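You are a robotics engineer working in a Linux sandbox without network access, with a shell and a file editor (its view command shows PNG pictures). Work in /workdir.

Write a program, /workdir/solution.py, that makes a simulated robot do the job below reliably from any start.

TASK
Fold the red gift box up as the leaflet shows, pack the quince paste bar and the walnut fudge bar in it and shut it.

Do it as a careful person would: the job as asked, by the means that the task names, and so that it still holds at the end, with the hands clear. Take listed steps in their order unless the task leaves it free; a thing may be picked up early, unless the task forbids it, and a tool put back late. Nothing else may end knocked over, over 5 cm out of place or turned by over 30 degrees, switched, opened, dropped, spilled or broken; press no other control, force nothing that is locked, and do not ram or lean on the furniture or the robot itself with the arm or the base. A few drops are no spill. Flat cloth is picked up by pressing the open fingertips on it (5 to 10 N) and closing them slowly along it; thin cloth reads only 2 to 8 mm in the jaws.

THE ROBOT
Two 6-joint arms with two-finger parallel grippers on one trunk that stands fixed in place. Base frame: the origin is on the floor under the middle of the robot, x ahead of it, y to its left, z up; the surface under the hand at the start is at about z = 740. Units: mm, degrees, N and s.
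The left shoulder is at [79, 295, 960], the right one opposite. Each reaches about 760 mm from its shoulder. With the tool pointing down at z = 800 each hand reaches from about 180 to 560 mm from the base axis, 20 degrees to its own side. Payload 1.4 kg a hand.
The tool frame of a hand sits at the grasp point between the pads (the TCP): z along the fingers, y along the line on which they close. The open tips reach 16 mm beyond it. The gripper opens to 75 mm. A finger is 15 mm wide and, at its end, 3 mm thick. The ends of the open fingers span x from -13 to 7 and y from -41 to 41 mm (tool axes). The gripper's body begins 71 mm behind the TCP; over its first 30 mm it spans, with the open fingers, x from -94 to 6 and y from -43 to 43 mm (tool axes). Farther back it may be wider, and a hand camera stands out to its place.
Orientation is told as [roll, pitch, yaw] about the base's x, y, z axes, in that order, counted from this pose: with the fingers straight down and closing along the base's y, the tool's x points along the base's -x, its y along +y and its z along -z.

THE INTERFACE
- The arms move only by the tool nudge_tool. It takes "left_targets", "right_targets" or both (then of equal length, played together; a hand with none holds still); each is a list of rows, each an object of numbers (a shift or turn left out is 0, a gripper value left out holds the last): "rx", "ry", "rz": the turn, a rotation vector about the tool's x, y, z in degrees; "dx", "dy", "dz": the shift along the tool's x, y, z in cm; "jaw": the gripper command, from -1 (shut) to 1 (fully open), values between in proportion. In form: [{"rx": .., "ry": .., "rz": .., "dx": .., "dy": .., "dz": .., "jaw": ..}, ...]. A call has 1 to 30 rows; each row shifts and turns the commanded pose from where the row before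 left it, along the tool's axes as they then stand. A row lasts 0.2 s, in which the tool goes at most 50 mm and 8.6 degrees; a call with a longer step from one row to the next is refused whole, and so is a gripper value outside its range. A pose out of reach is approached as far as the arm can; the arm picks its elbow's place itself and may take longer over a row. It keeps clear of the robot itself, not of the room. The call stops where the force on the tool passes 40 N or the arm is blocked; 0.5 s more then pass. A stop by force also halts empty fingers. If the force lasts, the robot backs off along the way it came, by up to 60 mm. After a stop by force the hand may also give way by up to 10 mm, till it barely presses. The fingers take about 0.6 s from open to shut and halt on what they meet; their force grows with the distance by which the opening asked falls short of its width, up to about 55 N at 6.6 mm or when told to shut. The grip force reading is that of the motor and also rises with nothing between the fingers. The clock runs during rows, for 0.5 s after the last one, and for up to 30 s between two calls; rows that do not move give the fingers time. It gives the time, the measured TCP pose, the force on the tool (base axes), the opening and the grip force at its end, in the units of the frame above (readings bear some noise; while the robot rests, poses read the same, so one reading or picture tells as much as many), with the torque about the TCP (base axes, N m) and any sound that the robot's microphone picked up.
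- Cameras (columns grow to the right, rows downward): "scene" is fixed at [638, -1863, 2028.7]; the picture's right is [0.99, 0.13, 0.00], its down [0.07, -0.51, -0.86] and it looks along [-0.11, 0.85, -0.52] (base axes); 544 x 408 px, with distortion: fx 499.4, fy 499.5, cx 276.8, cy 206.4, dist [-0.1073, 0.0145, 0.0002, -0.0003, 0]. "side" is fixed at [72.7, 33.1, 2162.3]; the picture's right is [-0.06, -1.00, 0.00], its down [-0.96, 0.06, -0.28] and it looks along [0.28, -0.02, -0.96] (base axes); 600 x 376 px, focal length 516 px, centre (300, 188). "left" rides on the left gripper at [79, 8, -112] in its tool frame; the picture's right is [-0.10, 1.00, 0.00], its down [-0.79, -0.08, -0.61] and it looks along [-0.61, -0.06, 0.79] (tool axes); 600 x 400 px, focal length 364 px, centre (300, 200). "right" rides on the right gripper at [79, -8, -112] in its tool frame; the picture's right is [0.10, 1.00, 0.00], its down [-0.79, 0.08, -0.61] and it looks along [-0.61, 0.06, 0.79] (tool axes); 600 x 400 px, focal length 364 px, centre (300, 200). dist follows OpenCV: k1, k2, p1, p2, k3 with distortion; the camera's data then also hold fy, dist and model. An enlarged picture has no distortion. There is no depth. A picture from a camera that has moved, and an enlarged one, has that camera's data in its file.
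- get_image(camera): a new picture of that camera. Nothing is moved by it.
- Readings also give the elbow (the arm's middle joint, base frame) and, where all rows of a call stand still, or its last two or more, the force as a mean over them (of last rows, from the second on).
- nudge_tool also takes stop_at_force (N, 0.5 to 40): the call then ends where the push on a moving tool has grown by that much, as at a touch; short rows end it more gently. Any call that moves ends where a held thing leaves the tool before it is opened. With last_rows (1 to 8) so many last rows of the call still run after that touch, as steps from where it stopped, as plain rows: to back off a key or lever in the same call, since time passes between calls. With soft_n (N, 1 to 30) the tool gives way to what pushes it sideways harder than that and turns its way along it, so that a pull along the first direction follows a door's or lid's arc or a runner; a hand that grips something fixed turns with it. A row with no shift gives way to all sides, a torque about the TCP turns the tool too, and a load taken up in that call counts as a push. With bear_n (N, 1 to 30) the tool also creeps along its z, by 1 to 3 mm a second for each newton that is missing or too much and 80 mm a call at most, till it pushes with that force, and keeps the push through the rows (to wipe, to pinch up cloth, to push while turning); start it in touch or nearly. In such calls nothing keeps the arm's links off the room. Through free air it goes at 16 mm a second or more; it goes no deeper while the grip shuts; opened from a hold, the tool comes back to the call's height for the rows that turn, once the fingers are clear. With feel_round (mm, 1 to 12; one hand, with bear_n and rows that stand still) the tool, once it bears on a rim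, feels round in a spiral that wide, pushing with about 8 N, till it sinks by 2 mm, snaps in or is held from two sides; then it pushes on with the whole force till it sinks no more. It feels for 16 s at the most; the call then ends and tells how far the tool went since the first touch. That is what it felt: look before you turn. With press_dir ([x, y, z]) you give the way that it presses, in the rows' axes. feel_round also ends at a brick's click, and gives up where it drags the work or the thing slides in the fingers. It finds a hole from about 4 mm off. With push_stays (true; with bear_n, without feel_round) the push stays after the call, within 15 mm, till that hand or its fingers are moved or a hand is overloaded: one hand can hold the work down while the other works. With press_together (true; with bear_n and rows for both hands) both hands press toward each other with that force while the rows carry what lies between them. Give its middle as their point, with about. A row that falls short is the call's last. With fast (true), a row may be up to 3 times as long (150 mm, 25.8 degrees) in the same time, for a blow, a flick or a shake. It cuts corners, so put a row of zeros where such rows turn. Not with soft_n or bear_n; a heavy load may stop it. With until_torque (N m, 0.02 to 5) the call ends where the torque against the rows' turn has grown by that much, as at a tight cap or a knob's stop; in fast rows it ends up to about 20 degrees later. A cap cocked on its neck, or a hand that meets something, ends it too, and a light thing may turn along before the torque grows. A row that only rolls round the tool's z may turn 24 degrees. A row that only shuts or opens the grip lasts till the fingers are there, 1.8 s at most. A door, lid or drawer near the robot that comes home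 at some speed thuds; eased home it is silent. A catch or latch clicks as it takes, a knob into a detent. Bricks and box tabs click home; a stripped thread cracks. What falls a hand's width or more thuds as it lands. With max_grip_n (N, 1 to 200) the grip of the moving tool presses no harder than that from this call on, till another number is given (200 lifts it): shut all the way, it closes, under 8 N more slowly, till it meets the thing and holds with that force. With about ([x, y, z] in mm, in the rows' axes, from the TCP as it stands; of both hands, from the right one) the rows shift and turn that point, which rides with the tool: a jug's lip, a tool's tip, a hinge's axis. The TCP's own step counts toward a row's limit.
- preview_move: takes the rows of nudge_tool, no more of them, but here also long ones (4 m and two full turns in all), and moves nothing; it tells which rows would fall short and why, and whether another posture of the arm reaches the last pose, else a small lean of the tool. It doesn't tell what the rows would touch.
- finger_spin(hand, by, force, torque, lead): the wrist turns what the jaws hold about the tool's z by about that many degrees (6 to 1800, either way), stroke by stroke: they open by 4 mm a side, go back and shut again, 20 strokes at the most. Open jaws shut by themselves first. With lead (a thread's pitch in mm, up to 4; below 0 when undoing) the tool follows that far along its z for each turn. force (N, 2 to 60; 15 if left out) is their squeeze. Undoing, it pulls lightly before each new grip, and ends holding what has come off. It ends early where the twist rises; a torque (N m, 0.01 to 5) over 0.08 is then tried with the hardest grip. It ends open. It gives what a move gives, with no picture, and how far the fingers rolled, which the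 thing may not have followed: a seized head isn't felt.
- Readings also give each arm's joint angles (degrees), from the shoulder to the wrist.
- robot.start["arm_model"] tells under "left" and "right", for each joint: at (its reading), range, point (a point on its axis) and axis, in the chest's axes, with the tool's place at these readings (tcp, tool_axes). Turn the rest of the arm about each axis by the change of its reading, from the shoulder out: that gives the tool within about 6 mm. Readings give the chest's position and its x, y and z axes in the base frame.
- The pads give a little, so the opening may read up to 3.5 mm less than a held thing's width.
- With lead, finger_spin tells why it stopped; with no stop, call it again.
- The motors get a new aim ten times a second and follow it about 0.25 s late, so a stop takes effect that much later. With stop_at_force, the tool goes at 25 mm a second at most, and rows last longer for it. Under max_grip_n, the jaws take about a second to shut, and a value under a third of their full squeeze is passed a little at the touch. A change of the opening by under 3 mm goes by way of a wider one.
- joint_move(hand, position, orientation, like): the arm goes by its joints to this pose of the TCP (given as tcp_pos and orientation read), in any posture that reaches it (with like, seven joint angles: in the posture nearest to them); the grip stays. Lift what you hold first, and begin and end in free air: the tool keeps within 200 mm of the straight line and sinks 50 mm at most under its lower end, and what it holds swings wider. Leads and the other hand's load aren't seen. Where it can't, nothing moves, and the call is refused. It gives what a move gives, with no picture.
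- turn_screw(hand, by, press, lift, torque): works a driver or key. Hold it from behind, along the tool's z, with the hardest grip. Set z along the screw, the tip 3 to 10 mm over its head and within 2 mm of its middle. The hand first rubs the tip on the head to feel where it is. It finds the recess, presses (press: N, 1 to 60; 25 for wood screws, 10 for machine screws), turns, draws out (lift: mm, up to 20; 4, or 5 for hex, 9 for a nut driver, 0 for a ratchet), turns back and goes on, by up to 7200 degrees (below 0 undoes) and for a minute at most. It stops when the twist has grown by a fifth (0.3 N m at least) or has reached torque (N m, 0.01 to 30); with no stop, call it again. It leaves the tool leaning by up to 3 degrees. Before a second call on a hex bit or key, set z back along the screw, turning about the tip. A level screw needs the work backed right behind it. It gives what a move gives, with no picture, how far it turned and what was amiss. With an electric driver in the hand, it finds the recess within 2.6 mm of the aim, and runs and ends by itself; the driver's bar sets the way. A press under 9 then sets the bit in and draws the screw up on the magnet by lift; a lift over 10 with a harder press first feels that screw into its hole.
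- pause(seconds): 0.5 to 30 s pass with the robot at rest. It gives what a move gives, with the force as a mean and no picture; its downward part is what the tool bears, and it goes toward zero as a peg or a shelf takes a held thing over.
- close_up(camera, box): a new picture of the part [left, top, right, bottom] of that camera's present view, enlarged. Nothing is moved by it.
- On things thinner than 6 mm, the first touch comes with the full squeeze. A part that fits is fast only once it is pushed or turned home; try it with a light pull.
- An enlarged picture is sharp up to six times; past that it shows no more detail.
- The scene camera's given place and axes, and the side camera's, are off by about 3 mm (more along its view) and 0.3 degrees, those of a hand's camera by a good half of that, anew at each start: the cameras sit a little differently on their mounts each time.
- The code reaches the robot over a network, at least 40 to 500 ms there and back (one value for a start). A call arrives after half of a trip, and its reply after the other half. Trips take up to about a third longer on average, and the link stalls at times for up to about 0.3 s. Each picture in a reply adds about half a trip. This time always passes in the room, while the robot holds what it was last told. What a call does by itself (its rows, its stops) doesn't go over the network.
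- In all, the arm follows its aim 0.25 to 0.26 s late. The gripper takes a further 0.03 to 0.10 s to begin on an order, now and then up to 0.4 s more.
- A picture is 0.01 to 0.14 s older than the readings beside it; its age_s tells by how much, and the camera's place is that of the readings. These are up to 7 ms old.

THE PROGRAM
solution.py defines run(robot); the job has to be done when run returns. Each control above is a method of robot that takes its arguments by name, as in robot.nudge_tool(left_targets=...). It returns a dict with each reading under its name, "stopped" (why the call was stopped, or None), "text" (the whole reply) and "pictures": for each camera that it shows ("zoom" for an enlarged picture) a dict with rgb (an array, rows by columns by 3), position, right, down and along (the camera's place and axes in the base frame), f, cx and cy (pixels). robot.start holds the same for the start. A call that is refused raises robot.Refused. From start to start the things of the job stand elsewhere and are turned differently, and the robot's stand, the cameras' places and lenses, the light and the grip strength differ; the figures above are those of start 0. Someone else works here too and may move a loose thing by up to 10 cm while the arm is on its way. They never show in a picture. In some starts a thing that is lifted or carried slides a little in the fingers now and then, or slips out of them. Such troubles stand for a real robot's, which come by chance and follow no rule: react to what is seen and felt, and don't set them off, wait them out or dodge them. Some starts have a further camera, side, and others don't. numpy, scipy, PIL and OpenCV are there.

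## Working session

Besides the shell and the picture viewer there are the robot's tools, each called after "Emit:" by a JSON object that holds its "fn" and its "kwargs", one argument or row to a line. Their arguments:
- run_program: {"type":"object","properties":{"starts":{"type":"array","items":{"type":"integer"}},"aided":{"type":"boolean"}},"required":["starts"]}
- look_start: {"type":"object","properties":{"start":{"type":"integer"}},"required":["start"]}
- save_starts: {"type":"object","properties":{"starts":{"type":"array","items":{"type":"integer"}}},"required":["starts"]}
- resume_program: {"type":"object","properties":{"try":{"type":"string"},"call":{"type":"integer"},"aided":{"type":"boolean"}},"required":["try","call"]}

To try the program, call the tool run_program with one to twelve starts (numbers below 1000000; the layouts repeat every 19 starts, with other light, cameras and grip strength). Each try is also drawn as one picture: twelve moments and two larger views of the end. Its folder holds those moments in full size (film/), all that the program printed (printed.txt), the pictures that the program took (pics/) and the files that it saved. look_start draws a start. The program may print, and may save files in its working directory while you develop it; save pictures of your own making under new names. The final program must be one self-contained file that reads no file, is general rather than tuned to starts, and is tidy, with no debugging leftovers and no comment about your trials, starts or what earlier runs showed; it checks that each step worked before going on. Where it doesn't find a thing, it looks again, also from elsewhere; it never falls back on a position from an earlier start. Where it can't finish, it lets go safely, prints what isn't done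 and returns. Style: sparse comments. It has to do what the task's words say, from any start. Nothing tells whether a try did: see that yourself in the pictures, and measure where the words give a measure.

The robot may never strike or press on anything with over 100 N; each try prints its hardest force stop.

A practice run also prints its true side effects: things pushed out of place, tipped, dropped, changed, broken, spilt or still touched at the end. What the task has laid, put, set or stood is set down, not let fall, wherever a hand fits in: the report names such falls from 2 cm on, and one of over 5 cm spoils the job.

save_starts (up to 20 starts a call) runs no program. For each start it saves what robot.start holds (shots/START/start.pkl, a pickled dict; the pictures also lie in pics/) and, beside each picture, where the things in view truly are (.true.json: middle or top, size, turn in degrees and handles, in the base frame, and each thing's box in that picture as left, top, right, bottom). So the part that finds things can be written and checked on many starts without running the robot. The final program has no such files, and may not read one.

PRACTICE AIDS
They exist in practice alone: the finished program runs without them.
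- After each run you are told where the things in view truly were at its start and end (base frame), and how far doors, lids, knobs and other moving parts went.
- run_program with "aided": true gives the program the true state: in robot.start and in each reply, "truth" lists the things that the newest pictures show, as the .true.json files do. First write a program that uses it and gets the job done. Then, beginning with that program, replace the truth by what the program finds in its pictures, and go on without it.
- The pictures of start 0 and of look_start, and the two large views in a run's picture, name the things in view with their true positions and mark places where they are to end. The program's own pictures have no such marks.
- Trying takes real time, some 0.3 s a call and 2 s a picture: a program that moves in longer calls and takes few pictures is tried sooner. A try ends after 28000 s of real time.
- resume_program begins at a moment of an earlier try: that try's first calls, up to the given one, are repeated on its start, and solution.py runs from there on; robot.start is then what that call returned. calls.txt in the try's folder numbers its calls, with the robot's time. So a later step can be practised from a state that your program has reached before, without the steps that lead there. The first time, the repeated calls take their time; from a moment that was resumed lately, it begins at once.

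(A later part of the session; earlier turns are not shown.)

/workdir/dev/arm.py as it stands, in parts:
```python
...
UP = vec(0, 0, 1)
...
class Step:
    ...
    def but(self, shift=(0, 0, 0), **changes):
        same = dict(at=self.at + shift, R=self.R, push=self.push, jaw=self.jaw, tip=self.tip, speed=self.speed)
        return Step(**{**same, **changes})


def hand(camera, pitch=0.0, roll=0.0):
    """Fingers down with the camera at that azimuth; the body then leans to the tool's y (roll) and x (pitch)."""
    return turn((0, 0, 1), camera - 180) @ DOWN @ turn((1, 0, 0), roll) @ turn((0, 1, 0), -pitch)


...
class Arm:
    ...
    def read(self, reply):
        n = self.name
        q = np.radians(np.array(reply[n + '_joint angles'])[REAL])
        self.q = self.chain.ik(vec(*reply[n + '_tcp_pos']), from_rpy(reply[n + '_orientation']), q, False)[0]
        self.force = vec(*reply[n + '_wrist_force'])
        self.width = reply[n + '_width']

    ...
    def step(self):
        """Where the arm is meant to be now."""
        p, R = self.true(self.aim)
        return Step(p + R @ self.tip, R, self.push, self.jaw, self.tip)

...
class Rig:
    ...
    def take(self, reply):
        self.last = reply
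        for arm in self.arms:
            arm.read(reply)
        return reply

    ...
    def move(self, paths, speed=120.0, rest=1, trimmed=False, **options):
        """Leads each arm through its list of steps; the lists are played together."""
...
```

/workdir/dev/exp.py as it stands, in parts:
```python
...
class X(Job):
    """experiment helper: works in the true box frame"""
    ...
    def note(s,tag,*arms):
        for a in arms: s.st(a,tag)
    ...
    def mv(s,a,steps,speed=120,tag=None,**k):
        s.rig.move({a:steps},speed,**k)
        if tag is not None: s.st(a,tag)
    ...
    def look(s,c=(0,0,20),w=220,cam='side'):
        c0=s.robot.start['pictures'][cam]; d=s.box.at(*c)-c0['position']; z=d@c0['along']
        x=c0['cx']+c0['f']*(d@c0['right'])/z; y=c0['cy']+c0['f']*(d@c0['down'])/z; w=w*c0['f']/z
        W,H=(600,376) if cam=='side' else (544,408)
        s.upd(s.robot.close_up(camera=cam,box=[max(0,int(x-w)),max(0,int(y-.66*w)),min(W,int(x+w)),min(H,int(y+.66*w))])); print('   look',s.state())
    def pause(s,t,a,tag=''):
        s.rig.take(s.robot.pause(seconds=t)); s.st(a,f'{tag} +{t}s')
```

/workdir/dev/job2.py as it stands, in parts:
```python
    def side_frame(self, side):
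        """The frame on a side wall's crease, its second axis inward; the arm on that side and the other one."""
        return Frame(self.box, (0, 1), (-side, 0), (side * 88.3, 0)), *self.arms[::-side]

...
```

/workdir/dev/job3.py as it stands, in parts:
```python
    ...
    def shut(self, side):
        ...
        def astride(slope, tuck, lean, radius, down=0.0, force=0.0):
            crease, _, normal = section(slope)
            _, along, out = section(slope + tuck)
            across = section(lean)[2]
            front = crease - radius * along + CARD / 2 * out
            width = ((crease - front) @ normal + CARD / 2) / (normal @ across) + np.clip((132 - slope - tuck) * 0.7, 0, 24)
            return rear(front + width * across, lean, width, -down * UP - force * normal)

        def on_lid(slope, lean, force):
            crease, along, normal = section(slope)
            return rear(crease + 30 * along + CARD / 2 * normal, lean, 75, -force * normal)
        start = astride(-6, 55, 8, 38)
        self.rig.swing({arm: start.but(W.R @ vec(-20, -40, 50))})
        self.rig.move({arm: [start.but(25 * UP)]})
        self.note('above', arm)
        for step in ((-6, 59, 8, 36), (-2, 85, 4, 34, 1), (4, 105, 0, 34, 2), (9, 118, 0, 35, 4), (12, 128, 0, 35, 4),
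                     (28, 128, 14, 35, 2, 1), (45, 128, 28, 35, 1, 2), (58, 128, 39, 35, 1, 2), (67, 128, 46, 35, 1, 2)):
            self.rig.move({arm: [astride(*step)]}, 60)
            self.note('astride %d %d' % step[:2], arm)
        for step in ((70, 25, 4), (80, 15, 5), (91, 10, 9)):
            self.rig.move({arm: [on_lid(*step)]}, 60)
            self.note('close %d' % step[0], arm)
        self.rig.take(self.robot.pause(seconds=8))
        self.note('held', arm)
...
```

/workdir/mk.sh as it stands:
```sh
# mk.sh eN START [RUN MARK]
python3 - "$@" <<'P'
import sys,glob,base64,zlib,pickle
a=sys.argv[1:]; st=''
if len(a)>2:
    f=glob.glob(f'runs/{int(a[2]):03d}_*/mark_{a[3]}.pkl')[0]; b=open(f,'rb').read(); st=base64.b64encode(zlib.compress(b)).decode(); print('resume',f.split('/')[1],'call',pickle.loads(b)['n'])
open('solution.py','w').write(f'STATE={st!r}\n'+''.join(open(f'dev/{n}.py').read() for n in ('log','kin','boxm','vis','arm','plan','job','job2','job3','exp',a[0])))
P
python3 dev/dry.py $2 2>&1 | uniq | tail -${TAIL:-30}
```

```bash
cd /workdir; cat dev/vis.py dev/plan.py dev/geo.py dev/lib.py dev/sheet.py dev/e13.py dev/e16.py dev/e20.py dev/e21.py dev/e26.py; tail -5 runs/069_start17/calls.txt; ls runs/069_start17 runs/069_start17/*/
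```

```text
class Box:
    """Where the box lies and how far each crease is folded."""

    def __init__(self, x, y, yaw, **folds):
        self.state = dict(x=x, y=y, yaw=yaw, **folds)
        self.R, self.t = turn((0, 0, 1), yaw), vec(x, y, TABLE)

    def __getitem__(self, name):
        return self.state.get(name, 0.0)

    def but(self, **changes):
        return Box(**{**self.state, **changes})

    def at(self, u, v, w=0.0):
        return self.R @ vec(u, v, w) + self.t

    def local(self, p):
        return (p - self.t) @ self.R

    def panels(self):
        return {name: (self.R @ R, self.R @ t + self.t) for name, (R, t) in panel_poses(self.state).items()}


class View:
    """A picture without distortion and its camera's pose."""

    def __init__(self, picture):
        self.f, self.c = picture['f'], vec(picture['cx'], picture['cy'])
        self.rgb = picture['rgb']
        if 'dist' in picture:
            K = np.array([[self.f, 0, self.c[0] - 0.5], [0, picture['fy'], self.c[1] - 0.5], [0, 0, 1]])
            self.rgb = cv2.undistort(self.rgb, K, np.array(picture['dist'], float))
        self.p = vec(*picture['position'])
        self.R = Rotation.from_matrix(np.c_[picture['right'], picture['down'], picture['along']]).as_matrix()
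        smooth = cv2.GaussianBlur(self.rgb.astype(np.float32), (0, 0), 0.7)
        self.light = smooth.mean(2)
        self.red = (smooth[..., 0] - smooth[..., 1:].max(2)) / (smooth[..., 0] + 15)
        card = self.red > 0.5
        self.bright = np.median(self.light[card]) * 1.1 if card.sum() > 50 else 50.0

    def project(self, X, shift=None):
        p, R = self.p, self.R
        if shift is not None:
            p, R = p + shift[:3], expm(np.radians(shift[3:])) @ R
        d = (X - p) @ R
        return self.f * d[..., :2] / np.maximum(d[..., 2:], 5.0) + self.c

    def sample(self, image, x, outside=np.nan):
        return map_coordinates(image, [x[..., 1] - 0.5, x[..., 0] - 0.5], order=1, cval=outside)

    def evidence(self):
        """1 on red card, -1 on what is light and not red, 0 on what may be a hand."""
        return np.float32(self.red > 0.42) - np.float32((self.red < 0.3) & (self.light > self.bright))

    def silhouette(self, box, shift=None):
        mask = np.zeros(self.red.shape, np.uint8)
        for name, (R, t) in box.panels().items():
            x = self.project(CORNERS[name] @ R.T + t, shift)
            cv2.fillConvexPoly(mask, cv2.convexHull(np.int32(np.clip(x - 0.5, -2e4, 2e4) * 8)), 1, shift=3)
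        return mask

    def matches(self, box, shift, reach):
        """For points on the model's outline, the nearest step from red to light along the normal."""
        mask, found = self.silhouette(box, shift), {}
        steps = np.arange(-reach - 4, reach + 4.01, 0.5)
        for name, (R, t) in box.panels().items():
            P, T = EDGES[name]
            N = np.cross(T, (0, 0, 1))
            x, ahead, out, top = (self.project((P + d) @ R.T + t, shift) for d in (0, T, N, vec(0, 0, CARD)))
            n = (ahead - x)[:, ::-1] * (-1, 1)
            n *= (np.sign(((out - x) * n).sum(1)) / (np.linalg.norm(n, axis=1) + 1e-9))[:, None]
            upper = (((top - x) * n).sum(1) > 0)[:, None]
            x, P = np.where(upper, top, x), P + upper * vec(0, 0, CARD)
            free = (self.sample(mask, x + 2.5 * n, 1) == 0) & (self.sample(mask, x + 5 * n, 1) == 0)
            P, x, n = P[free], x[free], n[free]
            line = x[:, None] + steps[:, None] * n[:, None]
            red, light = self.sample(self.red, line), self.sample(self.light, line)
            step = ((red[:, 7:-8] > 0.4) & (red[:, 8:-7] <= 0.4) & (red[:, 15:] < 0.28)
                    & (light[:, 15:] > self.bright))
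            i = np.flatnonzero(step.any(1))
            if len(i):
                k = np.where(step[i], np.abs(steps[7:-8]), 1e9).argmin(1) + 7
                offset = steps[k] + 0.5 * (red[i, k] - 0.4) / (red[i, k] - red[i, k + 1])
                found[name] = P[i], n[i], x[i] + offset[:, None] * n[i]
        return found


def fit_box(views, box, free, slack, reaches):
    """Fits the box's `free` values (name: spread) and each camera's pose (spread `slack`) to the outline.

    Returns the box, the cameras' shifts and the number of close edge points on each panel."""
    names = list(free)
    spread = np.r_[list(free.values()), np.repeat(np.array(slack * len(views), float), 3)]
    x = np.zeros(len(spread))

    def unpack(x):
        x = x * spread
        return box.but(**{n: box[n] + d for n, d in zip(names, x)}), x[len(names):].reshape(-1, 6)

    def errors(x):
        model, shifts = unpack(x)
        poses = model.panels()
        return [(name, ((view.project(P @ poses[name][0].T + poses[name][1], shift) - to) * n).sum(1))
                for view, shift, found in zip(views, shifts, seen) for name, (P, n, to) in found.items()]

    for reach in reaches:
        model, shifts = unpack(x)
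        seen = [view.matches(model, shift, reach) for view, shift in zip(views, shifts)]
        if not any(seen):
            return box, unpack(x * 0)[1], {}
        scale = max(reach / 5, 0.7)
        for _ in range(3):
            e = np.concatenate([e for _, e in errors(x)])
            J = np.array([np.concatenate([e for _, e in errors(x + d)]) - e for d in np.eye(len(x)) * 1e-4]).T * 1e4
            w = 0.3 / (scale ** 2 + e ** 2)
            x = x - np.linalg.solve(J.T @ (J * w[:, None]) + np.eye(len(x)), J.T @ (w * e) + x)
    close = {}
    for name, e in errors(x):
        close[name] = close.get(name, 0) + int((np.abs(e) < 1.5).sum())
    return *unpack(x), close


GRID = 4.0


def table_grid(w=0.0):
    x, y = np.meshgrid(np.arange(0, 1100, GRID), np.arange(-800, 800, GRID))
    return np.dstack([x, y, np.full_like(x, TABLE + w)])


def search_blank(views):
    """The flat blank's rough place, by template, and the share of it that shows red."""
    grid = table_grid(CARD)
    seen = [view.sample(view.evidence(), view.project(grid), 0) for view in views]
    score = np.float32(np.max(seen, 0) + 0.3 * np.minimum(np.min(seen, 0), 0) * (np.max(seen, 0) <= 0))
    best = 0.0, None
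    for yaw in range(-180, 180, 5):
        shape = np.zeros((161, 161), np.float32)
        for panel in PANELS.values():
            outline = np.array(panel[3]) @ turn((0, 0, 1), yaw)[:2, :2].T
            cv2.fillPoly(shape, [np.int32(np.round(outline / GRID + 80))], 1)
        kernel = 2 * shape - cv2.dilate(shape, np.ones((9, 9)))
        _, top, _, (i, j) = cv2.minMaxLoc(cv2.filter2D(score, -1, kernel, borderType=cv2.BORDER_CONSTANT))
        top /= np.abs(kernel).sum()
        if top > best[0]:
            best = top, Box(*grid[j, i, :2], yaw)
    return best[1], best[0]


# Nooks of the blank's outline in pairs; a fingertip in each cages the blank.
NOOKS = [((145, -65), (-145, 65)), ((145, -65), (-113, 127)), ((145, -65), (-87, 226)),
         ((113, 127), (-113, 127)), ((0, -119), (87, 226))]
RIM = np.vstack([EDGES[name][0][::3] for name in PANELS])


def wrapped(angle):
    return (angle + 180) % 360 - 180


def apart(a, b):
    return (np.linalg.norm(a[:, None, :3] - b[None, :, :3], axis=2) - a[:, None, 3] - b[None, :, 3]).min()


def slid(box, goal, s):
    return box.but(x=box['x'] + (goal['x'] - box['x']) * s, y=box['y'] + (goal['y'] - box['y']) * s,
                   yaw=box['yaw'] + wrapped(goal['yaw'] - box['yaw']) * s)


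def remaining(box, goal):
    return np.linalg.norm(box.t - goal.t) + 3 * abs(wrapped(box['yaw'] - goal['yaw']))


def plan_slide(arms, box, goal, near, far):
    """The nooks for the two arms, and the place nearest to the goal that they can bring the blank to."""
    pairs = [[(s * u, v) for u, v in pair[::k]] for pair in NOOKS for s in (1, -1) for k in (1, -1)]
    turn_by = wrapped(goal['yaw'] - box['yaw'])
    ends = [Box(goal['x'] + dx, goal['y'] + dy, box['yaw'] + turn_by * s)
            for s in (1, 0.85, 0.7, 0.55, 0.4, 0.2, 0) for dx in (0, -30, 30) for dy in (0, -40, 40, -80, 80)]
    for end in sorted(ends, key=lambda end: remaining(end, goal)):
        way = [slid(box, end, s) for s in np.linspace(0, 1, 7)]
        if max((RIM @ b.R[0]).max() + b['x'] for b in way) > far:
            continue
        options = []
        for pair in pairs:
            spots = np.array([[b.at(*nook) for nook in pair] for b in way])
            reach = max(arm.distance(p) for row in spots for arm, p in zip(arms, row))
            if spots[..., 0].min() > max(near, 265) and reach < 565 and (spots[:, 0, 1] - spots[:, 1, 1]).min() > 60:
                options.append((max(reach, 470) - 0.2 * np.linalg.norm(spots[0, 0] - spots[0, 1]), pair, spots))
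        for _, pair, spots in sorted(options, key=lambda option: option[0]):
            if all(apart(*(arm.balls(arm.solve(step.p, step.R)[0]) for arm, p in zip(arms, row)
                           for step in [Step(p, arm.easy(p))])) > 20 for row in spots[::2]):
                return pair, end
    return None, None
"""dev only: hand point cloud, clearances, drawings"""
from scipy.spatial import cKDTree
def hand_cloud(jaw):
    h=(jaw+1)*18.75; P=[]; L=[]
    for z in np.r_[np.arange(16.5,-20,-2.5),np.arange(-20,-72,-5)]:
        x0=np.interp(z,[-71,-52,-42,-25,15],[-94,-90,-60,-40,-7]); t=np.interp(z,[-50,-38,-10,16.5],[30,25,10,3])
        for s in (1,-1):
            for x in np.linspace(x0,7,2+int((7-x0)/4)):
                for y in (h,h+t): P.append((x,s*y,z)); L.append('tip' if z>0 else 'fing')
            for y in np.linspace(h,h+t,2+int(t/4)):
                for x in (x0,7): P.append((x,s*y,z)); L.append('tip' if z>0 else 'fing')
    for x in np.linspace(-94,6,16):
        for y in np.linspace(-43,43,14):
            for z in np.linspace(-101,-71,5):
                if x in(-94,6) or abs(y)==43 or z in(-101,-71): P.append((x,y,z)); L.append('body')
    for z in np.arange(-101,-200,-7):
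        for a in np.arange(0,6.28,.25): P.append((-44.5+31*np.cos(a),31*np.sin(a),z)); L.append('wrist')
    for c,r,l in (((79,0,-112),24,'cam'),((40,0,-118),9,'cam'),((20,0,-121),9,'cam'),((55,0,-116),9,'cam')):
        for p in SPH: P.append(np.array(c)+r*p); L.append(l)
    return np.array(P),np.array(L)
_i=np.arange(120)+.5; _z=1-2*_i/120; SPH=np.c_[np.sqrt(1-_z**2)*np.cos(_i*2.39996),np.sqrt(1-_z**2)*np.sin(_i*2.39996),_z]
_HC={}
def cloud(step,jaw=None,arm=None):
    jaw=round(step.jaw if jaw is None else jaw,1)
    if jaw not in _HC: _HC[jaw]=hand_cloud(jaw)
    P,L=_HC[jaw]; P=P@step.R.T+step.p
    if arm is not None:
        q,m=arm.solve(step.p,step.R)
        if m>1 or arm.room(q)<3: print('   REACH',round(m),np.degrees(q).round())
        B=arm.balls(q)[-7:]; P=np.vstack([P]+[b[:3]+b[3]*SPH for b in B]); L=np.r_[L,['arm']*(7*120)]
    return P,L
def panel_dist(P,name,R,t):
    l=(P-t)@R; o=np.array(PANELS[name][3],float); a=o; d=np.roll(o,-1,0)-o
    s=np.clip(((l[:,None,:2]-a)*d).sum(2)/(d*d).sum(1),0,1); e=np.linalg.norm(l[:,None,:2]-a-s[...,None]*d,axis=2).min(1)
    y=l[:,1:2]; cr=((a[:,1]>y)!=(a[:,1]+d[:,1]>y))&(l[:,0:1]<a[:,0]+(y-a[:,1])*d[:,0]/np.where(d[:,1]==0,1e-9,d[:,1]))
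    ins=cr.sum(1)%2==1; w=l[:,2]-CARD/2
    return np.hypot(np.where(ins,0,e),np.maximum(abs(w)-CARD/2,0)),ins,w
def clear(box,*items,lim=12,tag=''):
    """items: (step, jaw, arm)"""
    out=[]; C=[cloud(*i) for i in items]
    for k,(P,L) in enumerate(C):
        for name,(R,t) in box.panels().items():
            d,ins,w=panel_dist(P,name,R,t); i=d.argmin()
            if d[i]<lim:
                m=ins&(abs(w)<25); deep=min(w[m].max(),-w[m].min()) if d[i]<1.5 and m.any() else 0
                out.append(f'{k}:{name}/{L[i]} {d[i]:.0f}'+(f'(deep {deep:.0f})' if deep>0 else ''))
        m=L!='tip'; i=P[m,2].argmin()
        if P[m,2][i]-TABLE<lim-4: out.append(f'{k}:table/{L[m][i]} {P[m,2][i]-TABLE:.0f}')
    if len(C)==2:
        d,j=cKDTree(C[0][0]).query(C[1][0]); i=d.argmin()
        if d[i]<40: out.append(f'HANDS {C[0][1][j[i]]}/{C[1][1][i]} {d[i]:.0f}')
    print(tag,'|',', '.join(out))
def draw(box,*items,views=((0,0),(90,0),(0,90)),size=420,span=420,c=(0,0,90),tag=''):
    C=[cloud(*i)[0] for i in items]; ims=[]
    for az,el in views:
        E=box.R@turn((0,0,1),az)@turn((1,0,0),-el); im=np.full((size,size,3),255,'u1')
        pr=lambda P:np.int32(((P-box.at(*c))@E)[:,[0,2]]*(1,-1)*size/span+size/2)
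        for P,col in zip(C,((0,0,200),(0,140,0))):
            for x,y in pr(P):
                if 0<=x<size and 0<=y<size: im[y,x]=col
        for n,(R,t) in box.panels().items():
            cv2.polylines(im,[pr(np.array([(u,v,CARD/2) for u,v in PANELS[n][3]])@R.T+t)],True,(220,0,0),1)
        cv2.putText(im,str(tag),(4,16),0,.5,(0,0,0),1); ims.append(im)
    return np.hstack(ims)
def show(rows): cv2.imwrite('/workdir/pics/g.png',np.vstack(rows)[...,::-1])
import sys,pickle,json,glob,time
sys.path.insert(0,'/workdir/dev'); import sheet
for _f in ('kin','boxm','vis','arm','plan','geo'): exec(compile(open(f'/workdir/dev/{_f}.py').read(),_f,'exec'))
np.set_printoptions(precision=1,suppress=True,linewidth=170)
def shot(s):
    st=pickle.load(open(f'/workdir/shots/{s}/start.pkl','rb'))
    return st,{t['name']:t for f in glob.glob(f'/workdir/shots/{s}/pics/*.true.json') for t in json.load(open(f))['things']}
def overlay(view,box,shift=None):
    im=view.rgb.copy()
    for n,(R,t) in box.panels().items():
        x=view.project(np.array([(u,v,CARD/2) for u,v in PANELS[n][3]])@R.T+t,shift)
        cv2.polylines(im,[np.int32(np.clip(x-.5,-2e4,2e4)*8)],True,(0,255,0),1,cv2.LINE_AA,3)
    return im
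import pickle,sys,numpy as np,cv2
def load(run):
    import glob
    return pickle.load(open(glob.glob(f'/workdir/runs/{int(run):03d}_*')[0]+'/log.pkl','rb'))
def pics(log):
    return [(i,c,p) for i,(n,k,r) in enumerate(log) if i for c,p in r.get('pictures',{}).items()]
def sheet(items,name,cols=3,size=(600,400),gain=1.0):
    rows=(len(items)+cols-1)//cols
    W=np.zeros((rows*size[1],cols*size[0],3),'u1')
    for j,(t,im) in enumerate(items):
        s=min(size[0]/im.shape[1],size[1]/im.shape[0]); im=cv2.resize(im,None,fx=s,fy=s,interpolation=cv2.INTER_AREA)[:size[1],:size[0]]
        im=np.clip(im*float(gain),0,255).astype('u1')
        cv2.putText(im,str(t),(4,16),0,.55,(0,255,255),2)
        W[j//cols*size[1]:j//cols*size[1]+im.shape[0],j%cols*size[0]:j%cols*size[0]+im.shape[1]]=im
    cv2.imwrite(f'/workdir/pics/{name}.png',W[...,::-1])
if __name__=='__main__':
    log=load(sys.argv[1]); P=pics(log)
    sel=eval('P['+sys.argv[2]+']') if len(sys.argv)>2 else P
    cols=int(sys.argv[3]) if len(sys.argv)>3 else 3
    w=int(sys.argv[4]) if len(sys.argv)>4 else 600
    sheet([(f'{i} {c}',p['rgb']) for i,c,p in sel],'s',cols,(w,w*2//3),1.2); print(len(P))
def go(robot):
    x=X(robot); L,R=x.L,x.R; rig=x.rig
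    x.survey(); x.mark('cal')
    box=x.box; Xs=RIM@box.R[0]+box['x']; x.near,x.far=Xs.min()+35,Xs.max()+15
    x.side=1 if box.R[1,1]>0 else -1
    goal=Box(np.clip(425,x.near+60,x.far-235),-30*x.side,-90+80*x.side)
    for k in range(3):
        if remaining(x.box,goal)<40: break
        pair,end=plan_slide(x.arms,x.box,goal,x.near,x.far); print(pair,end.state)
        x.slide(pair,end)
        if DRY: x.T['box']=([end['x'],end['y'],741],end['yaw'],0)
    x.mark('S')
    lid,fr=x.arms[::x.side]; F=x.F(x.side); H=hand(180,10,38); T=(0,-3,16.5); U=-25
    rig.swing({lid:F((U,0,50),H,jaw=-1,tip=T),fr:F((U,-125,60),hand(180,0,-8),jaw=1)})
    x.mv(lid,[F((U,0,12),H,tip=T),F((U,0,0),H,tip=T,speed=35),F((U,0,-3),H,(0,0,-18),tip=T)],100,'press')
    x.mark('held')
    def arc(F,r,th,rad,tan,Hh,tip,**k):
        t=np.radians(th); e=vec(0,-np.cos(t),np.sin(t)); n=vec(0,np.sin(t),np.cos(t))
        return F(vec(U,-54.1,1.3)+r*e-1.3*n,Hh,-rad*e+tan*n,tip=tip,**k)
    for roll,D,N in ((8,7,7),(8,7,7),(16,7,7),(16,7,9),(24,7,9)):
        F=x.F(x.side); Hh=hand(180,0,-roll); T=(0,-37.5,16.5)
        print('==',roll,D,N)
        x.mv(fr,[F((U,-124,12),Hh,jaw=1,tip=T),F((U,-124,0),Hh,tip=T,speed=35),F((U,-124,-4),Hh,(0,0,-D),tip=T)],100,'down')
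        for n in (3,N*.7,N,N+2):
            x.mv(fr,[F((U,-120+n/2,-4),Hh,(0,n,-D),tip=T)],40,'in %d'%n)
            if x.box.local(fr.point())[1]>-110 and not DRY: break
        else:
            x.mv(fr,[arc(F,63,th,N,min(6,th/4),Hh,T) for th in (3,10,20,30)]+[arc(F,65,42,N*.5,6,Hh,T)],60,'up')
        x.mv(fr,[arc(F,65,20,0,0,Hh,T),F((U,-135,30),Hh,tip=T)],80,'off')
        if x.T['front']>8: break
    x.mark('lifted')
def go(robot):
    x=X(robot); x.raise_back(); x.raise_front(); x.turn_box(Box(410,0,-90))
def go(robot):
    x=X(robot)
    x.finish_back(); x.raise_front(); x.turn_box(Box(430,0,-90)); x.look(w=200)
def go(robot):
    x=X(robot)
    x.pin(-1); x.look((-130,0,30),w=95); x.fold_ears(-1); x.mark('earsL'); x.square_up(-1); x.mark('square'); x.raise_side(-1); x.mark('outer'); x.roll_side(-1); x.mark('rollL'); x.look(w=200)
def go(robot):
    x=X(robot)
    x.seat_side(1); x.unpin(1); x.park(*x.arms); x.look(w=500); x.mark('tray'); x.see()
    x.pack(1,'walnut',0); x.park(x.R); x.see(); x.pack(-1,'quince',1); x.look(w=120); print(x.T['quince'],x.T['walnut']); x.mark('packed')
    x.look((0,70,150),w=60); x.see()
    x.hold_lid(1); x.fold_wing(-1); x.release_lid(1,-7,8); x.look((0,70,150),w=70); x.see()
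    x.hold_lid(-1); x.fold_wing(1); x.park(x.R); x.mark('wings')
254 605.8 s nudge_tool
255 614.4 s pause
256 616.6 s nudge_tool
257 620.0 s nudge_tool
258 620.1 s close_up
runs/069_start17:
calls.txt
film
film.png
log.pkl
mark_shut.pkl
pics
printed.txt
solution.py

runs/069_start17/film/:
00_584s.png
01_584s.png
02_584s.png
03_617s.png
04_617s.png
05_617s.png
06_617s.png
07_617s.png
08_617s.png
09_620s.png
10_620s.png
11_620s.png

runs/069_start17/pics/:
304_zoom.json
304_zoom.png
323_zoom.json
323_zoom.png
```

View /workdir/pics/leaf.png

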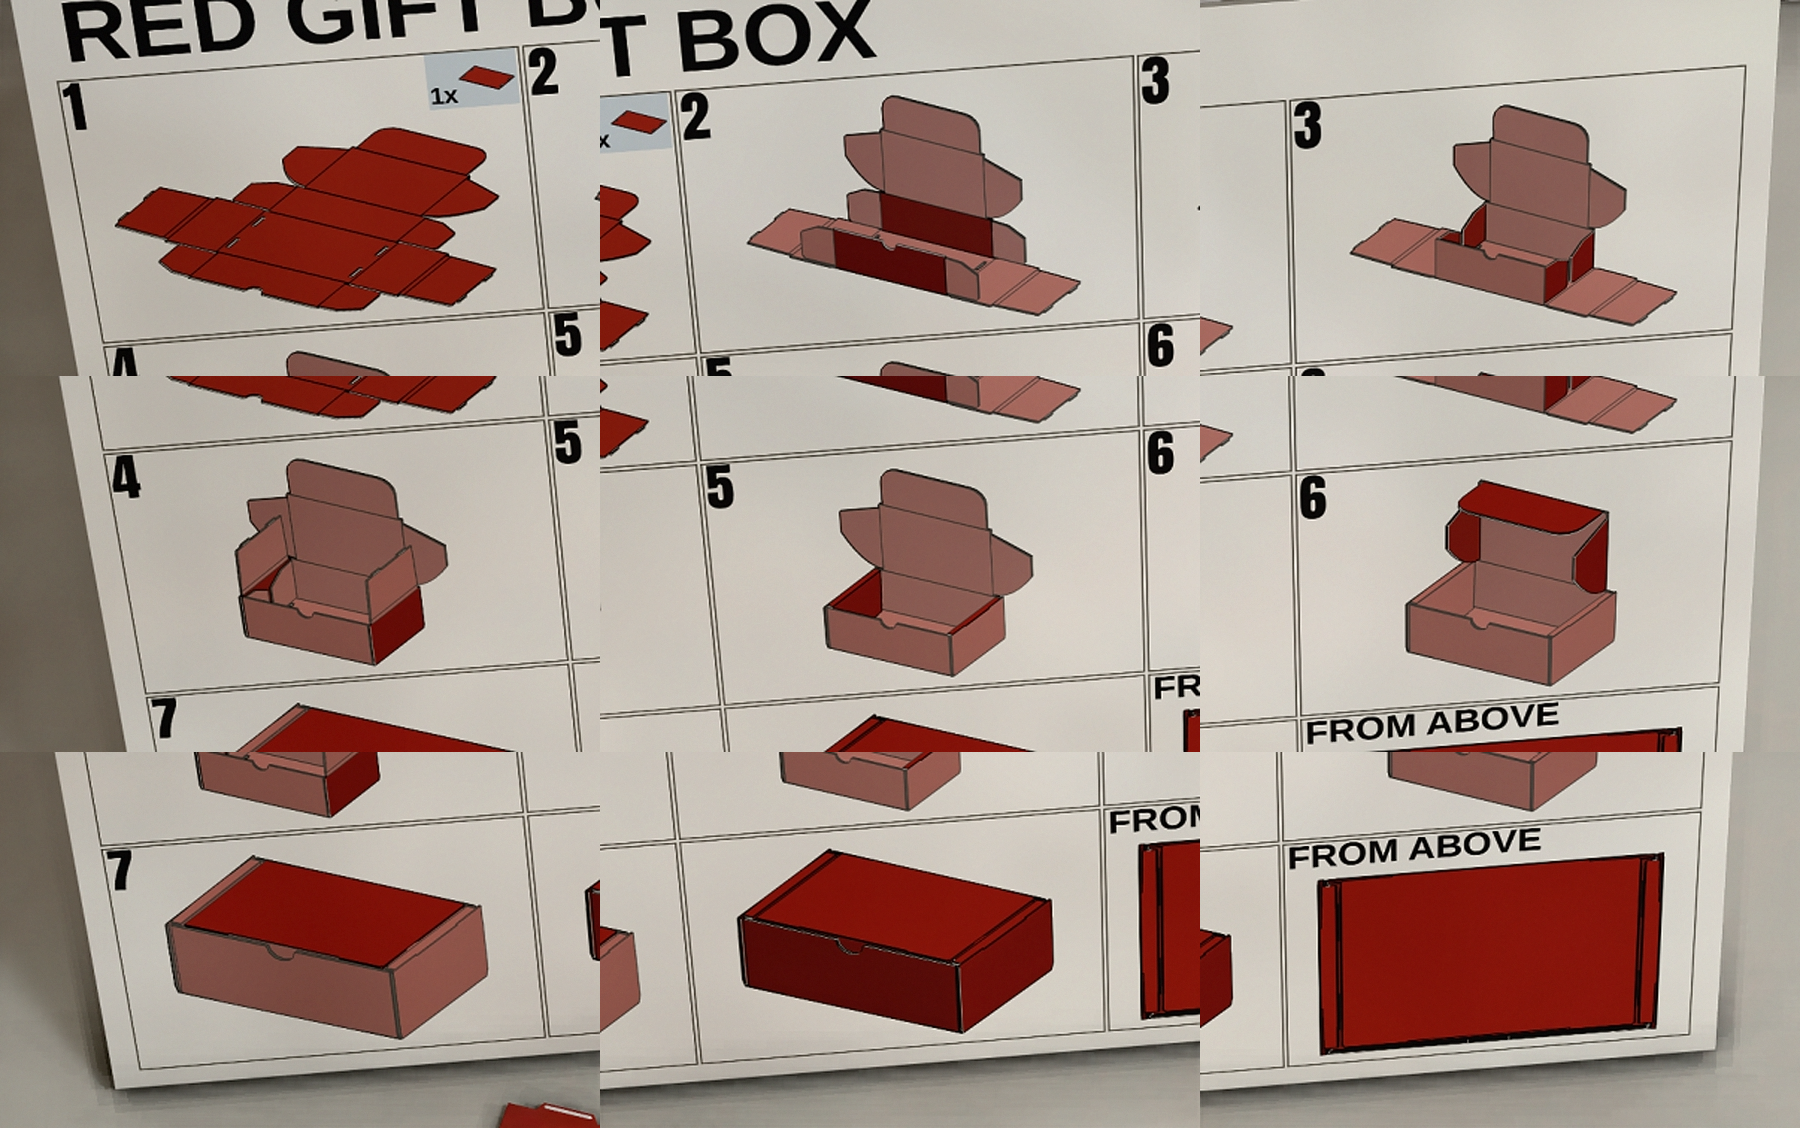

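```bash
cd /workdir; cat > dev/e29.py <<'E'
def go(robot):
    x=X(robot); W,arm,_=x.side_frame(-1)
    def on(v,h,push=(0,0,0),speed=None): return W((v,80,66+h),hand(270,30,0),push,-1,(7,0,16.5),speed)
    x.go(arm,on(-30,60)); x.look(w=130)
    for push,t in (((0,0,-16),3),((0,0,-16),30),((6,0,-16),20)):
        x.mv(arm,[on(-30,20),on(-30,0,speed=35),on(-30,-5,push)],tag='press'); x.pause(t,arm)
        x.mv(arm,[on(-30,5,speed=15),on(-30,30,speed=15)],tag='off'); x.pause(3,arm)
E
sh mk.sh e29 17 069 shut
```

```text
resume 069_start17 call 258
sim time 84.0000000000001
```

Emit:
{"fn": "resume_program", "kwargs": {
  "try": "069_start17",
  "call": 258,
  "aided": true
}}

```text
start 17: the program ran to its end; ended at 707 s after 14 calls; force stops 0; side effects: none; picture: runs/070_start17/film.png
truly, at the start (base frame, mm): red gift box middle [458.0, -45.0, 741.0], turned -49.0 degrees; quince paste bar middle [435.0, 341.0, 749.0], turned -130.0 degrees; red gift box inside top [461.0, -43.0, 743.0], turned -49.0 degrees; walnut fudge bar middle [392.0, -300.0, 749.0], turned -36.0 degrees; red gift box left inner wall middle [333.0, 101.0, 741.0], turned to 0.0 degrees (shut 90.0, open 0.0); red gift box left wall top middle [356.0, 74.0, 741.0], turned to 0.0 degrees (shut 90.0, open 0.0); red gift box left front ear middle [322.0, -18.0, 741.0], turned to -0.0 degrees (shut 90.0, open 0.0); red gift box left outer wall middle [379.0, 47.0, 741.0], turned to -0.0 degrees (shut 90.0, open 0.0); red gift box left back ear middle [452.0, 93.0, 741.0], turned to 0.0 degrees (shut 90.0, open 0.0); red gift box front wall middle [392.0, -101.0, 741.0], turned to 0.0 degrees (shut 90.0, open 0.0); red gift box left lid wing middle [522.0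, 143.0, 741.0], turned to 0.0 degrees (shut 90.0, open 0.0); red gift box back wall middle [524.0, 11.0, 741.0], turned to -0.0 degrees (shut 90.0, open 0.0); red gift box right front ear middle [464.0, -183.0, 741.0], turned to -0.0 degrees (shut 90.0, open 0.0); red gift box lid middle [588.0, 66.0, 741.0], turned to -0.0 degrees (shut 90.0, open 0.0); red gift box right outer wall middle [536.0, -137.0, 741.0], turned to -0.0 degrees (shut 90.0, open 0.0)
truly, at the end (base frame, mm): red gift box middle [426.0, -4.0, 741.0], turned -91.0 degrees; quince paste bar middle [428.0, 0.0, 771.0], turned 91.0 degrees; red gift box inside top [430.0, -4.0, 743.0], turned -91.0 degrees; walnut fudge bar middle [425.0, 3.0, 752.0], turned 88.0 degrees; red gift box lid middle [428.0, -4.0, 811.0], turned to 85.6 degrees (shut 90.0, open 0.0); red gift box tuck flap middle [374.0, -3.0, 786.0], turned to 91.9 degrees (shut 90.0, open 0.0); red gift box front wall middle [368.0, -3.0, 773.0], turned to 83.0 degrees (shut 90.0, open 0.0); red gift box left wall top middle [427.0, 81.0, 807.0], turned to 78.9 degrees (shut 90.0, open 0.0); red gift box left lid wing middle [427.0, 74.0, 787.0], turned to 89.1 degrees (shut 90.0, open 0.0); red gift box left front ear middle [393.0, 82.0, 775.0], turned to 89.5 degrees (shut 90.0, open 0.0); red gift box left inner wall middle [427.0, 78.0, 776.0], turned to 100.3 degrees (shut 90.0, open 0.0); red gift box left outer wall middle [427.0, 85.0, 774.0], turned to 89.7 degrees (shut 90.0, open 0.0); red gift box right wall top middle [424.0, -89.0, 807.0], turned to 82.2 degrees (shut 90.0, open 0.0); red gift box right lid wing middle [424.0, -81.0, 787.0], turned to 89.6 degrees (shut 90.0, open 0.0); red gift box back wall middle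 [480.0, -5.0, 774.0], turned to 89.8 degrees (shut 90.0, open 0.0); red gift box right front ear middle [390.0, -88.0, 775.0], turned to 89.8 degrees (shut 90.0, open 0.0)
truly, parts that move: red gift box left inner wall turns from 90 (shut) to 0 (open) degrees: 0 at the start, 0 to 100.3 on the way, 100.3 at the end; red gift box left wall top turns from 90 (shut) to 0 (open) degrees: 0 at the start, 0 to 79.1 on the way, 78.9 at the end; red gift box left front ear turns from 90 (shut) to 0 (open) degrees: -0 at the start, -0 to 89.5 on the way, 89.5 at the end; red gift box left outer wall turns from 90 (shut) to 0 (open) degrees: -0 at the start, -0 to 89.7 on the way, 89.7 at the end; red gift box left back ear turns from 90 (shut) to 0 (open) degrees: 0 at the start, 0 to 0 on the way, 0 at the end; red gift box front wall turns from 90 (shut) to 0 (open) degrees: 0 at the start, 0 to 84.7 on the way, 83 at the end; red gift box left lid wing turns from 90 (shut) to 0 (open) degrees: 0 at the start, 0 to 89.1 on the way, 89.1 at the end; red gift box back wall turns from 90 (shut) to 0 (open) degrees: -0 at the start, -0 to 91.2 on the way, 89.8 at the end
fearR=90 lid=81 tuck=95 topR=82 wingR=90 box 425,-4,741 -91 0
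press l 261 tip (-9 -32 59) err (1 2 2) rot (0 0 1) F (-3 -1 22) w0.1 g34 | innerL=100 topL=79 fearL=90 outerL=90 front=83 wingL=89 back=91 fearR=90 lid=91 tuck=88 topR=82 wingR=90 box 425,-4,741 -91 0
 +3s l 262 tip (-9 -32 59) err (1 2 2) rot (0 0 1) F (-3 -2 23) w0.1 g34 | innerL=100 topL=79 fearL=90 outerL=90 front=83 wingL=89 back=91 fearR=90 lid=91 tuck=88 topR=82 wingR=90 box 425,-4,741 -91 0
off l 263 tip (-9 -34 92) err (1 4 4) rot (1 0 1) F (0 1 -2) w0.1 g34 | innerL=100 topL=79 fearL=90 outerL=90 front=83 wingL=89 back=91 fearR=90 lid=86 tuck=92 topR=82 wingR=90 box 425,-4,741 -91 0
 +3s l 264 tip (-9 -34 93) err (1 4 3) rot (1 0 1) F (1 1 -2) w0.1 g34 | innerL=100 topL=79 fearL=90 outerL=90 front=83 wingL=89 back=91 fearR=90 lid=86 tuck=92 topR=82 wingR=90 box 425,-4,741 -91 0
press l 265 tip (-7 -31 60) err (-1 1 1) rot (0 0 1) F (-2 -1 22) w0.1 g34 | innerL=100 topL=79 fearL=90 outerL=90 front=83 wingL=89 back=91 fearR=90 lid=91 tuck=88 topR=82 wingR=90 box 425,-4,741 -91 0
 +30s l 266 tip (-7 -32 60) err (-1 1 1) rot (0 1 1) F (-3 -2 22) w0.1 g34 | innerL=100 topL=79 fearL=90 outerL=90 front=83 wingL=89 back=91 fearR=90 lid=92 tuck=88 topR=82 wingR=90 box 426,-4,741 -91 0
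off l 267 tip (-9 -34 92) err (1 4 4) rot (2 0 1) F (-1 -1 -2) w0.1 g34 | innerL=100 topL=79 fearL=90 outerL=90 front=83 wingL=89 back=91 fearR=90 lid=86 tuck=92 topR=82 wingR=90 box 425,-4,741 -91 0
 +3s l 268 tip (-8 -34 93) err (0 4 3) rot (1 0 1) F (0 0 -2) w0.1 g34 | innerL=100 topL=79 fearL=90 outerL=90 front=83 wingL=89 back=91 fearR=90 lid=86 tuck=92 topR=82 wingR=90 box 425,-4,741 -91 0
press l 269 tip (-9 -28 60) err (1 -2 1) rot (0 0 0) F (0 -4 17) w0.1 g34 | innerL=100 topL=79 fearL=90 outerL=90 front=83 wingL=89 back=91 fearR=90 lid=92 tuck=88 topR=82 wingR=90 box 425,-4,741 -91 0
 +20s l 270 tip (-9 -27 60) err (1 -4 1) rot (-1 0 0) F (-2 -3 19) w0.1 g34 | innerL=100 topL=79 fearL=90 outerL=90 front=83 wingL=89 back=90 fearR=90 lid=93 tuck=86 topR=82 wingR=90 box 426,-4,741 -91 0
off l 271 tip (-10 -33 91) err (2 2 5) rot (1 -1 1) F (0 0 -2) w0.1 g35 | innerL=100 topL=79 fearL=90 outerL=90 front=83 wingL=89 back=90 fearR=90 lid=86 tuck=92 topR=82 wingR=90 box 426,-4,741 -91 0
 +3s l 272 tip (-10 -33 92) err (1 2 4) rot (1 -1 1) F (0 0 -2) w0.1 g35 | innerL=100 topL=79 fearL=90 outerL=90 front=83 wingL=89 back=90 fearR=90 lid=86 tuck=92 topR=82 wingR=90 box 426,-4,741 -91 0
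real time 141.8 calls 272
```

```bash
cd /workdir; python3 - <<'E'
s=open('dev/job3.py').read()
i=s.index("        for step in ((-6, 59, 8, 36)")
s=s[:i]+'''        self.rig.move({arm: [astride(*step) for step in ((-6, 59, 8, 36), (-2, 85, 4, 34, 1), (4, 102, 0, 34, 2))]}, 60)
        self.note('astride', arm)
        self.rig.move({arm: [astride(*step) for step in ((9, 116, 0, 35, 4), (14, 126, 2, 35, 4), (28, 126, 14, 35, 2, 1), (45, 126, 28, 35, 1, 2),
                                                        (58, 126, 39, 35, 1, 2), (67, 126, 46, 35, 1, 2))]
                       + [on_lid(69, 40, 3), on_lid(76, 22, 4)]}, 80)
        self.note('in', arm)
        self.rig.move({arm: [on_lid(91, 10, 16)]}, 60)
        self.note('close', arm)
        self.rig.take(self.robot.pause(seconds=12))
        self.note('held', arm)
        last = arm.step()
        self.rig.move({arm: [last.but(push=-3 * UP), last.but(15 * UP, push=(0, 0, 0), speed=12), last.but(70 * UP, push=(0, 0, 0))]})
        self.note('off', arm)
'''
open('dev/job3.py','w').write(s)
E
sh mk.sh e28 17 066 tuck
```

```text
resume 066_start17 call 240
sim time 31.19999999999997
```

Emit:
{"fn": "resume_program", "kwargs": {
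  "try": "066_start17",
  "call": 240,
  "aided": true
}}

```text
start 17: the program ran to its end; ended at 616 s after 9 calls; force stops 0; side effects: none; picture: runs/071_start17/film.png
truly, at the start (base frame, mm): red gift box middle [458.0, -45.0, 741.0], turned -49.0 degrees; quince paste bar middle [435.0, 341.0, 749.0], turned -130.0 degrees; red gift box inside top [461.0, -43.0, 743.0], turned -49.0 degrees; walnut fudge bar middle [392.0, -300.0, 749.0], turned -36.0 degrees; red gift box left inner wall middle [333.0, 101.0, 741.0], turned to 0.0 degrees (shut 90.0, open 0.0); red gift box left wall top middle [356.0, 74.0, 741.0], turned to 0.0 degrees (shut 90.0, open 0.0); red gift box left front ear middle [322.0, -18.0, 741.0], turned to -0.0 degrees (shut 90.0, open 0.0); red gift box left outer wall middle [379.0, 47.0, 741.0], turned to -0.0 degrees (shut 90.0, open 0.0); red gift box left back ear middle [452.0, 93.0, 741.0], turned to 0.0 degrees (shut 90.0, open 0.0); red gift box front wall middle [392.0, -101.0, 741.0], turned to 0.0 degrees (shut 90.0, open 0.0); red gift box left lid wing middle [522.0, 143.0, 741.0], turned to 0.0 degrees (shut 90.0, open 0.0); red gift box back wall middle [524.0, 11.0, 741.0], turned to -0.0 degrees (shut 90.0, open 0.0); red gift box right front ear middle [464.0, -183.0, 741.0], turned to -0.0 degrees (shut 90.0, open 0.0); red gift box lid middle [588.0, 66.0, 741.0], turned to -0.0 degrees (shut 90.0, open 0.0); red gift box right outer wall middle [536.0, -137.0, 741.0], turned to -0.0 degrees (shut 90.0, open 0.0)
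truly, at the end (base frame, mm): red gift box middle [392.0, 4.0, 741.0], turned -92.0 degrees; quince paste bar middle [397.0, 9.0, 771.0], turned 90.0 degrees; red gift box inside top [396.0, 4.0, 743.0], turned -92.0 degrees; walnut fudge bar middle [395.0, 13.0, 752.0], turned 87.0 degrees; red gift box left lid wing middle [407.0, 81.0, 847.0], turned to 88.9 degrees (shut 90.0, open 0.0); red gift box right lid wing middle [402.0, -73.0, 847.0], turned to 89.6 degrees (shut 90.0, open 0.0); red gift box left wall top middle [394.0, 89.0, 807.0], turned to 78.8 degrees (shut 90.0, open 0.0); red gift box right wall top middle [390.0, -81.0, 807.0], turned to 82.1 degrees (shut 90.0, open 0.0); red gift box left front ear middle [360.0, 90.0, 775.0], turned to 89.5 degrees (shut 90.0, open 0.0); red gift box tuck flap middle [379.0, 4.0, 903.0], turned to 70.1 degrees (shut 90.0, open 0.0); red gift box left outer wall middle [394.0, 93.0, 774.0], turned to 89.7 degrees (shut 90.0, open 0.0); red gift box left inner wall middle [394.0, 85.0, 776.0], turned to 100.5 degrees (shut 90.0, open 0.0); red gift box right front ear middle [356.0, -80.0, 775.0], turned to 89.6 degrees (shut 90.0, open 0.0); red gift box right outer wall middle [390.0, -84.0, 774.0], turned to 89.6 degrees (shut 90.0, open 0.0); red gift box right inner wall middle [390.0, -77.0, 775.0], turned to 97.3 degrees (shut 90.0, open 0.0); red gift box right back ear middle [420.0, -82.0, 773.0], turned to 89.5 degrees (shut 90.0, open 0.0)
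truly, parts that move: red gift box left inner wall turns from 90 (shut) to 0 (open) degrees: 0 at the start, 0 to 100.5 on the way, 100.5 at the end; red gift box left wall top turns from 90 (shut) to 0 (open) degrees: 0 at the start, 0 to 79.1 on the way, 78.8 at the end; red gift box left front ear turns from 90 (shut) to 0 (open) degrees: -0 at the start, -0 to 89.5 on the way, 89.5 at the end; red gift box left outer wall turns from 90 (shut) to 0 (open) degrees: -0 at the start, -0 to 89.7 on the way, 89.7 at the end; red gift box left back ear turns from 90 (shut) to 0 (open) degrees: 0 at the start, 0 to 89.5 on the way, 89.5 at the end; red gift box front wall turns from 90 (shut) to 0 (open) degrees: 0 at the start, 0 to 84.7 on the way, 83.5 at the end; red gift box left lid wing turns from 90 (shut) to 0 (open) degrees: 0 at the start, 0 to 88.9 on the way, 88.9 at the end; red gift box back wall turns from 90 (shut) to 0 (open) degrees: -0 at the start, -0 to 91.2 on the way, 90.1 at the end
above l 242 tip (-10 103 230) err (1 -3 0) rot (0 0 -1) F (-4 -8 -4) w57.2 g0 | innerL=100 topL=79 outerL=90 bearL=89 wingL=89 back=84 lid=-1.3 tuck=57 topR=82 innerR=97 wingR=90 bearR=89 box 433,-5,741 -93 0
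astride l 243 tip (-7 75 167) err (-1 -2 -4) rot (0 1 0) F (0 2 5) w52.6 g0 | innerL=100 topL=79 outerL=90 bearL=89 wingL=89 back=84 lid=15 tuck=86 topR=82 innerR=97 wingR=90 bearR=89 box 433,-5,741 -93 0
in l 244 tip (-3 7 105) err (-9 -16 -19) rot (-4 2 0) F (-4 -3 7) w74.9 g0 | innerL=100 topL=79 fearL=90 outerL=90 bearL=90 front=83 wingL=89 back=91 lid=47 tuck=70 topR=82 wingR=90 box 423,-8,742 -91 0
close l 245 tip (-4 19 102) err (-18 -42 -36) rot (-11 5 -1) F (-5 -6 20) w75.0 g0 | innerL=100 topL=79 fearL=90 outerL=90 front=83 wingL=89 back=90 fearR=90 lid=53 tuck=69 topR=82 wingR=90 box 435,-18,750 -91 9
held l 246 tip (-5 20 102) err (-19 -44 -36) rot (-11 5 -1) F (-2 -3 17) w75.0 g0 | innerL=100 topL=79 fearL=90 outerL=90 front=84 wingL=89 back=90 fearR=90 lid=54 tuck=69 topR=82 wingR=90 box 436,-20,750 -91 9
off l 247 tip (-6 19 135) err (4 1 1) rot (0 0 0) F (0 -1 -2) w74.9 g0 | innerL=100 topL=79 fearL=90 outerL=90 bearL=90 front=84 wingL=89 back=90 lid=29 tuck=70 topR=82 wingR=90 box 392,2,741 -90 0
   look innerL=100 topL=79 fearL=90 outerL=90 wingL=89 fearR=90 outerR=90 tuck=70 topR=82 innerR=97 wingR=90 bearR=90 box 392,4,741 -92 0
MARK shut 249
real time 52.1 calls 249
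```

```bash
cd /workdir; python3 - <<'E'
import cv2,glob,numpy as np
fs=sorted(glob.glob('runs/071_start17/film/*.png')); print(fs)
ims=[cv2.imread(f) for f in fs]; print(ims[0].shape)
h,w=ims[0].shape[:2]
c=[cv2.resize(i[int(h*.15):int(h*.75),int(w*.3):int(w*.75)],(400,400)) for i in ims]
cv2.imwrite('pics/s.png',np.vstack([np.hstack(c[k:k+4]) for k in (0,4,8)]))
E
```

```text
['runs/071_start17/film/00_584s.png', 'runs/071_start17/film/01_584s.png', 'runs/071_start17/film/02_584s.png', 'runs/071_start17/film/03_615s.png', 'runs/071_start17/film/04_615s.png', 'runs/071_start17/film/05_615s.png', 'runs/071_start17/film/06_615s.png', 'runs/071_start17/film/07_615s.png', 'runs/071_start17/film/08_615s.png', 'runs/071_start17/film/09_616s.png', 'runs/071_start17/film/10_616s.png', 'runs/071_start17/film/11_616s.png']
(400, 640, 3)
```

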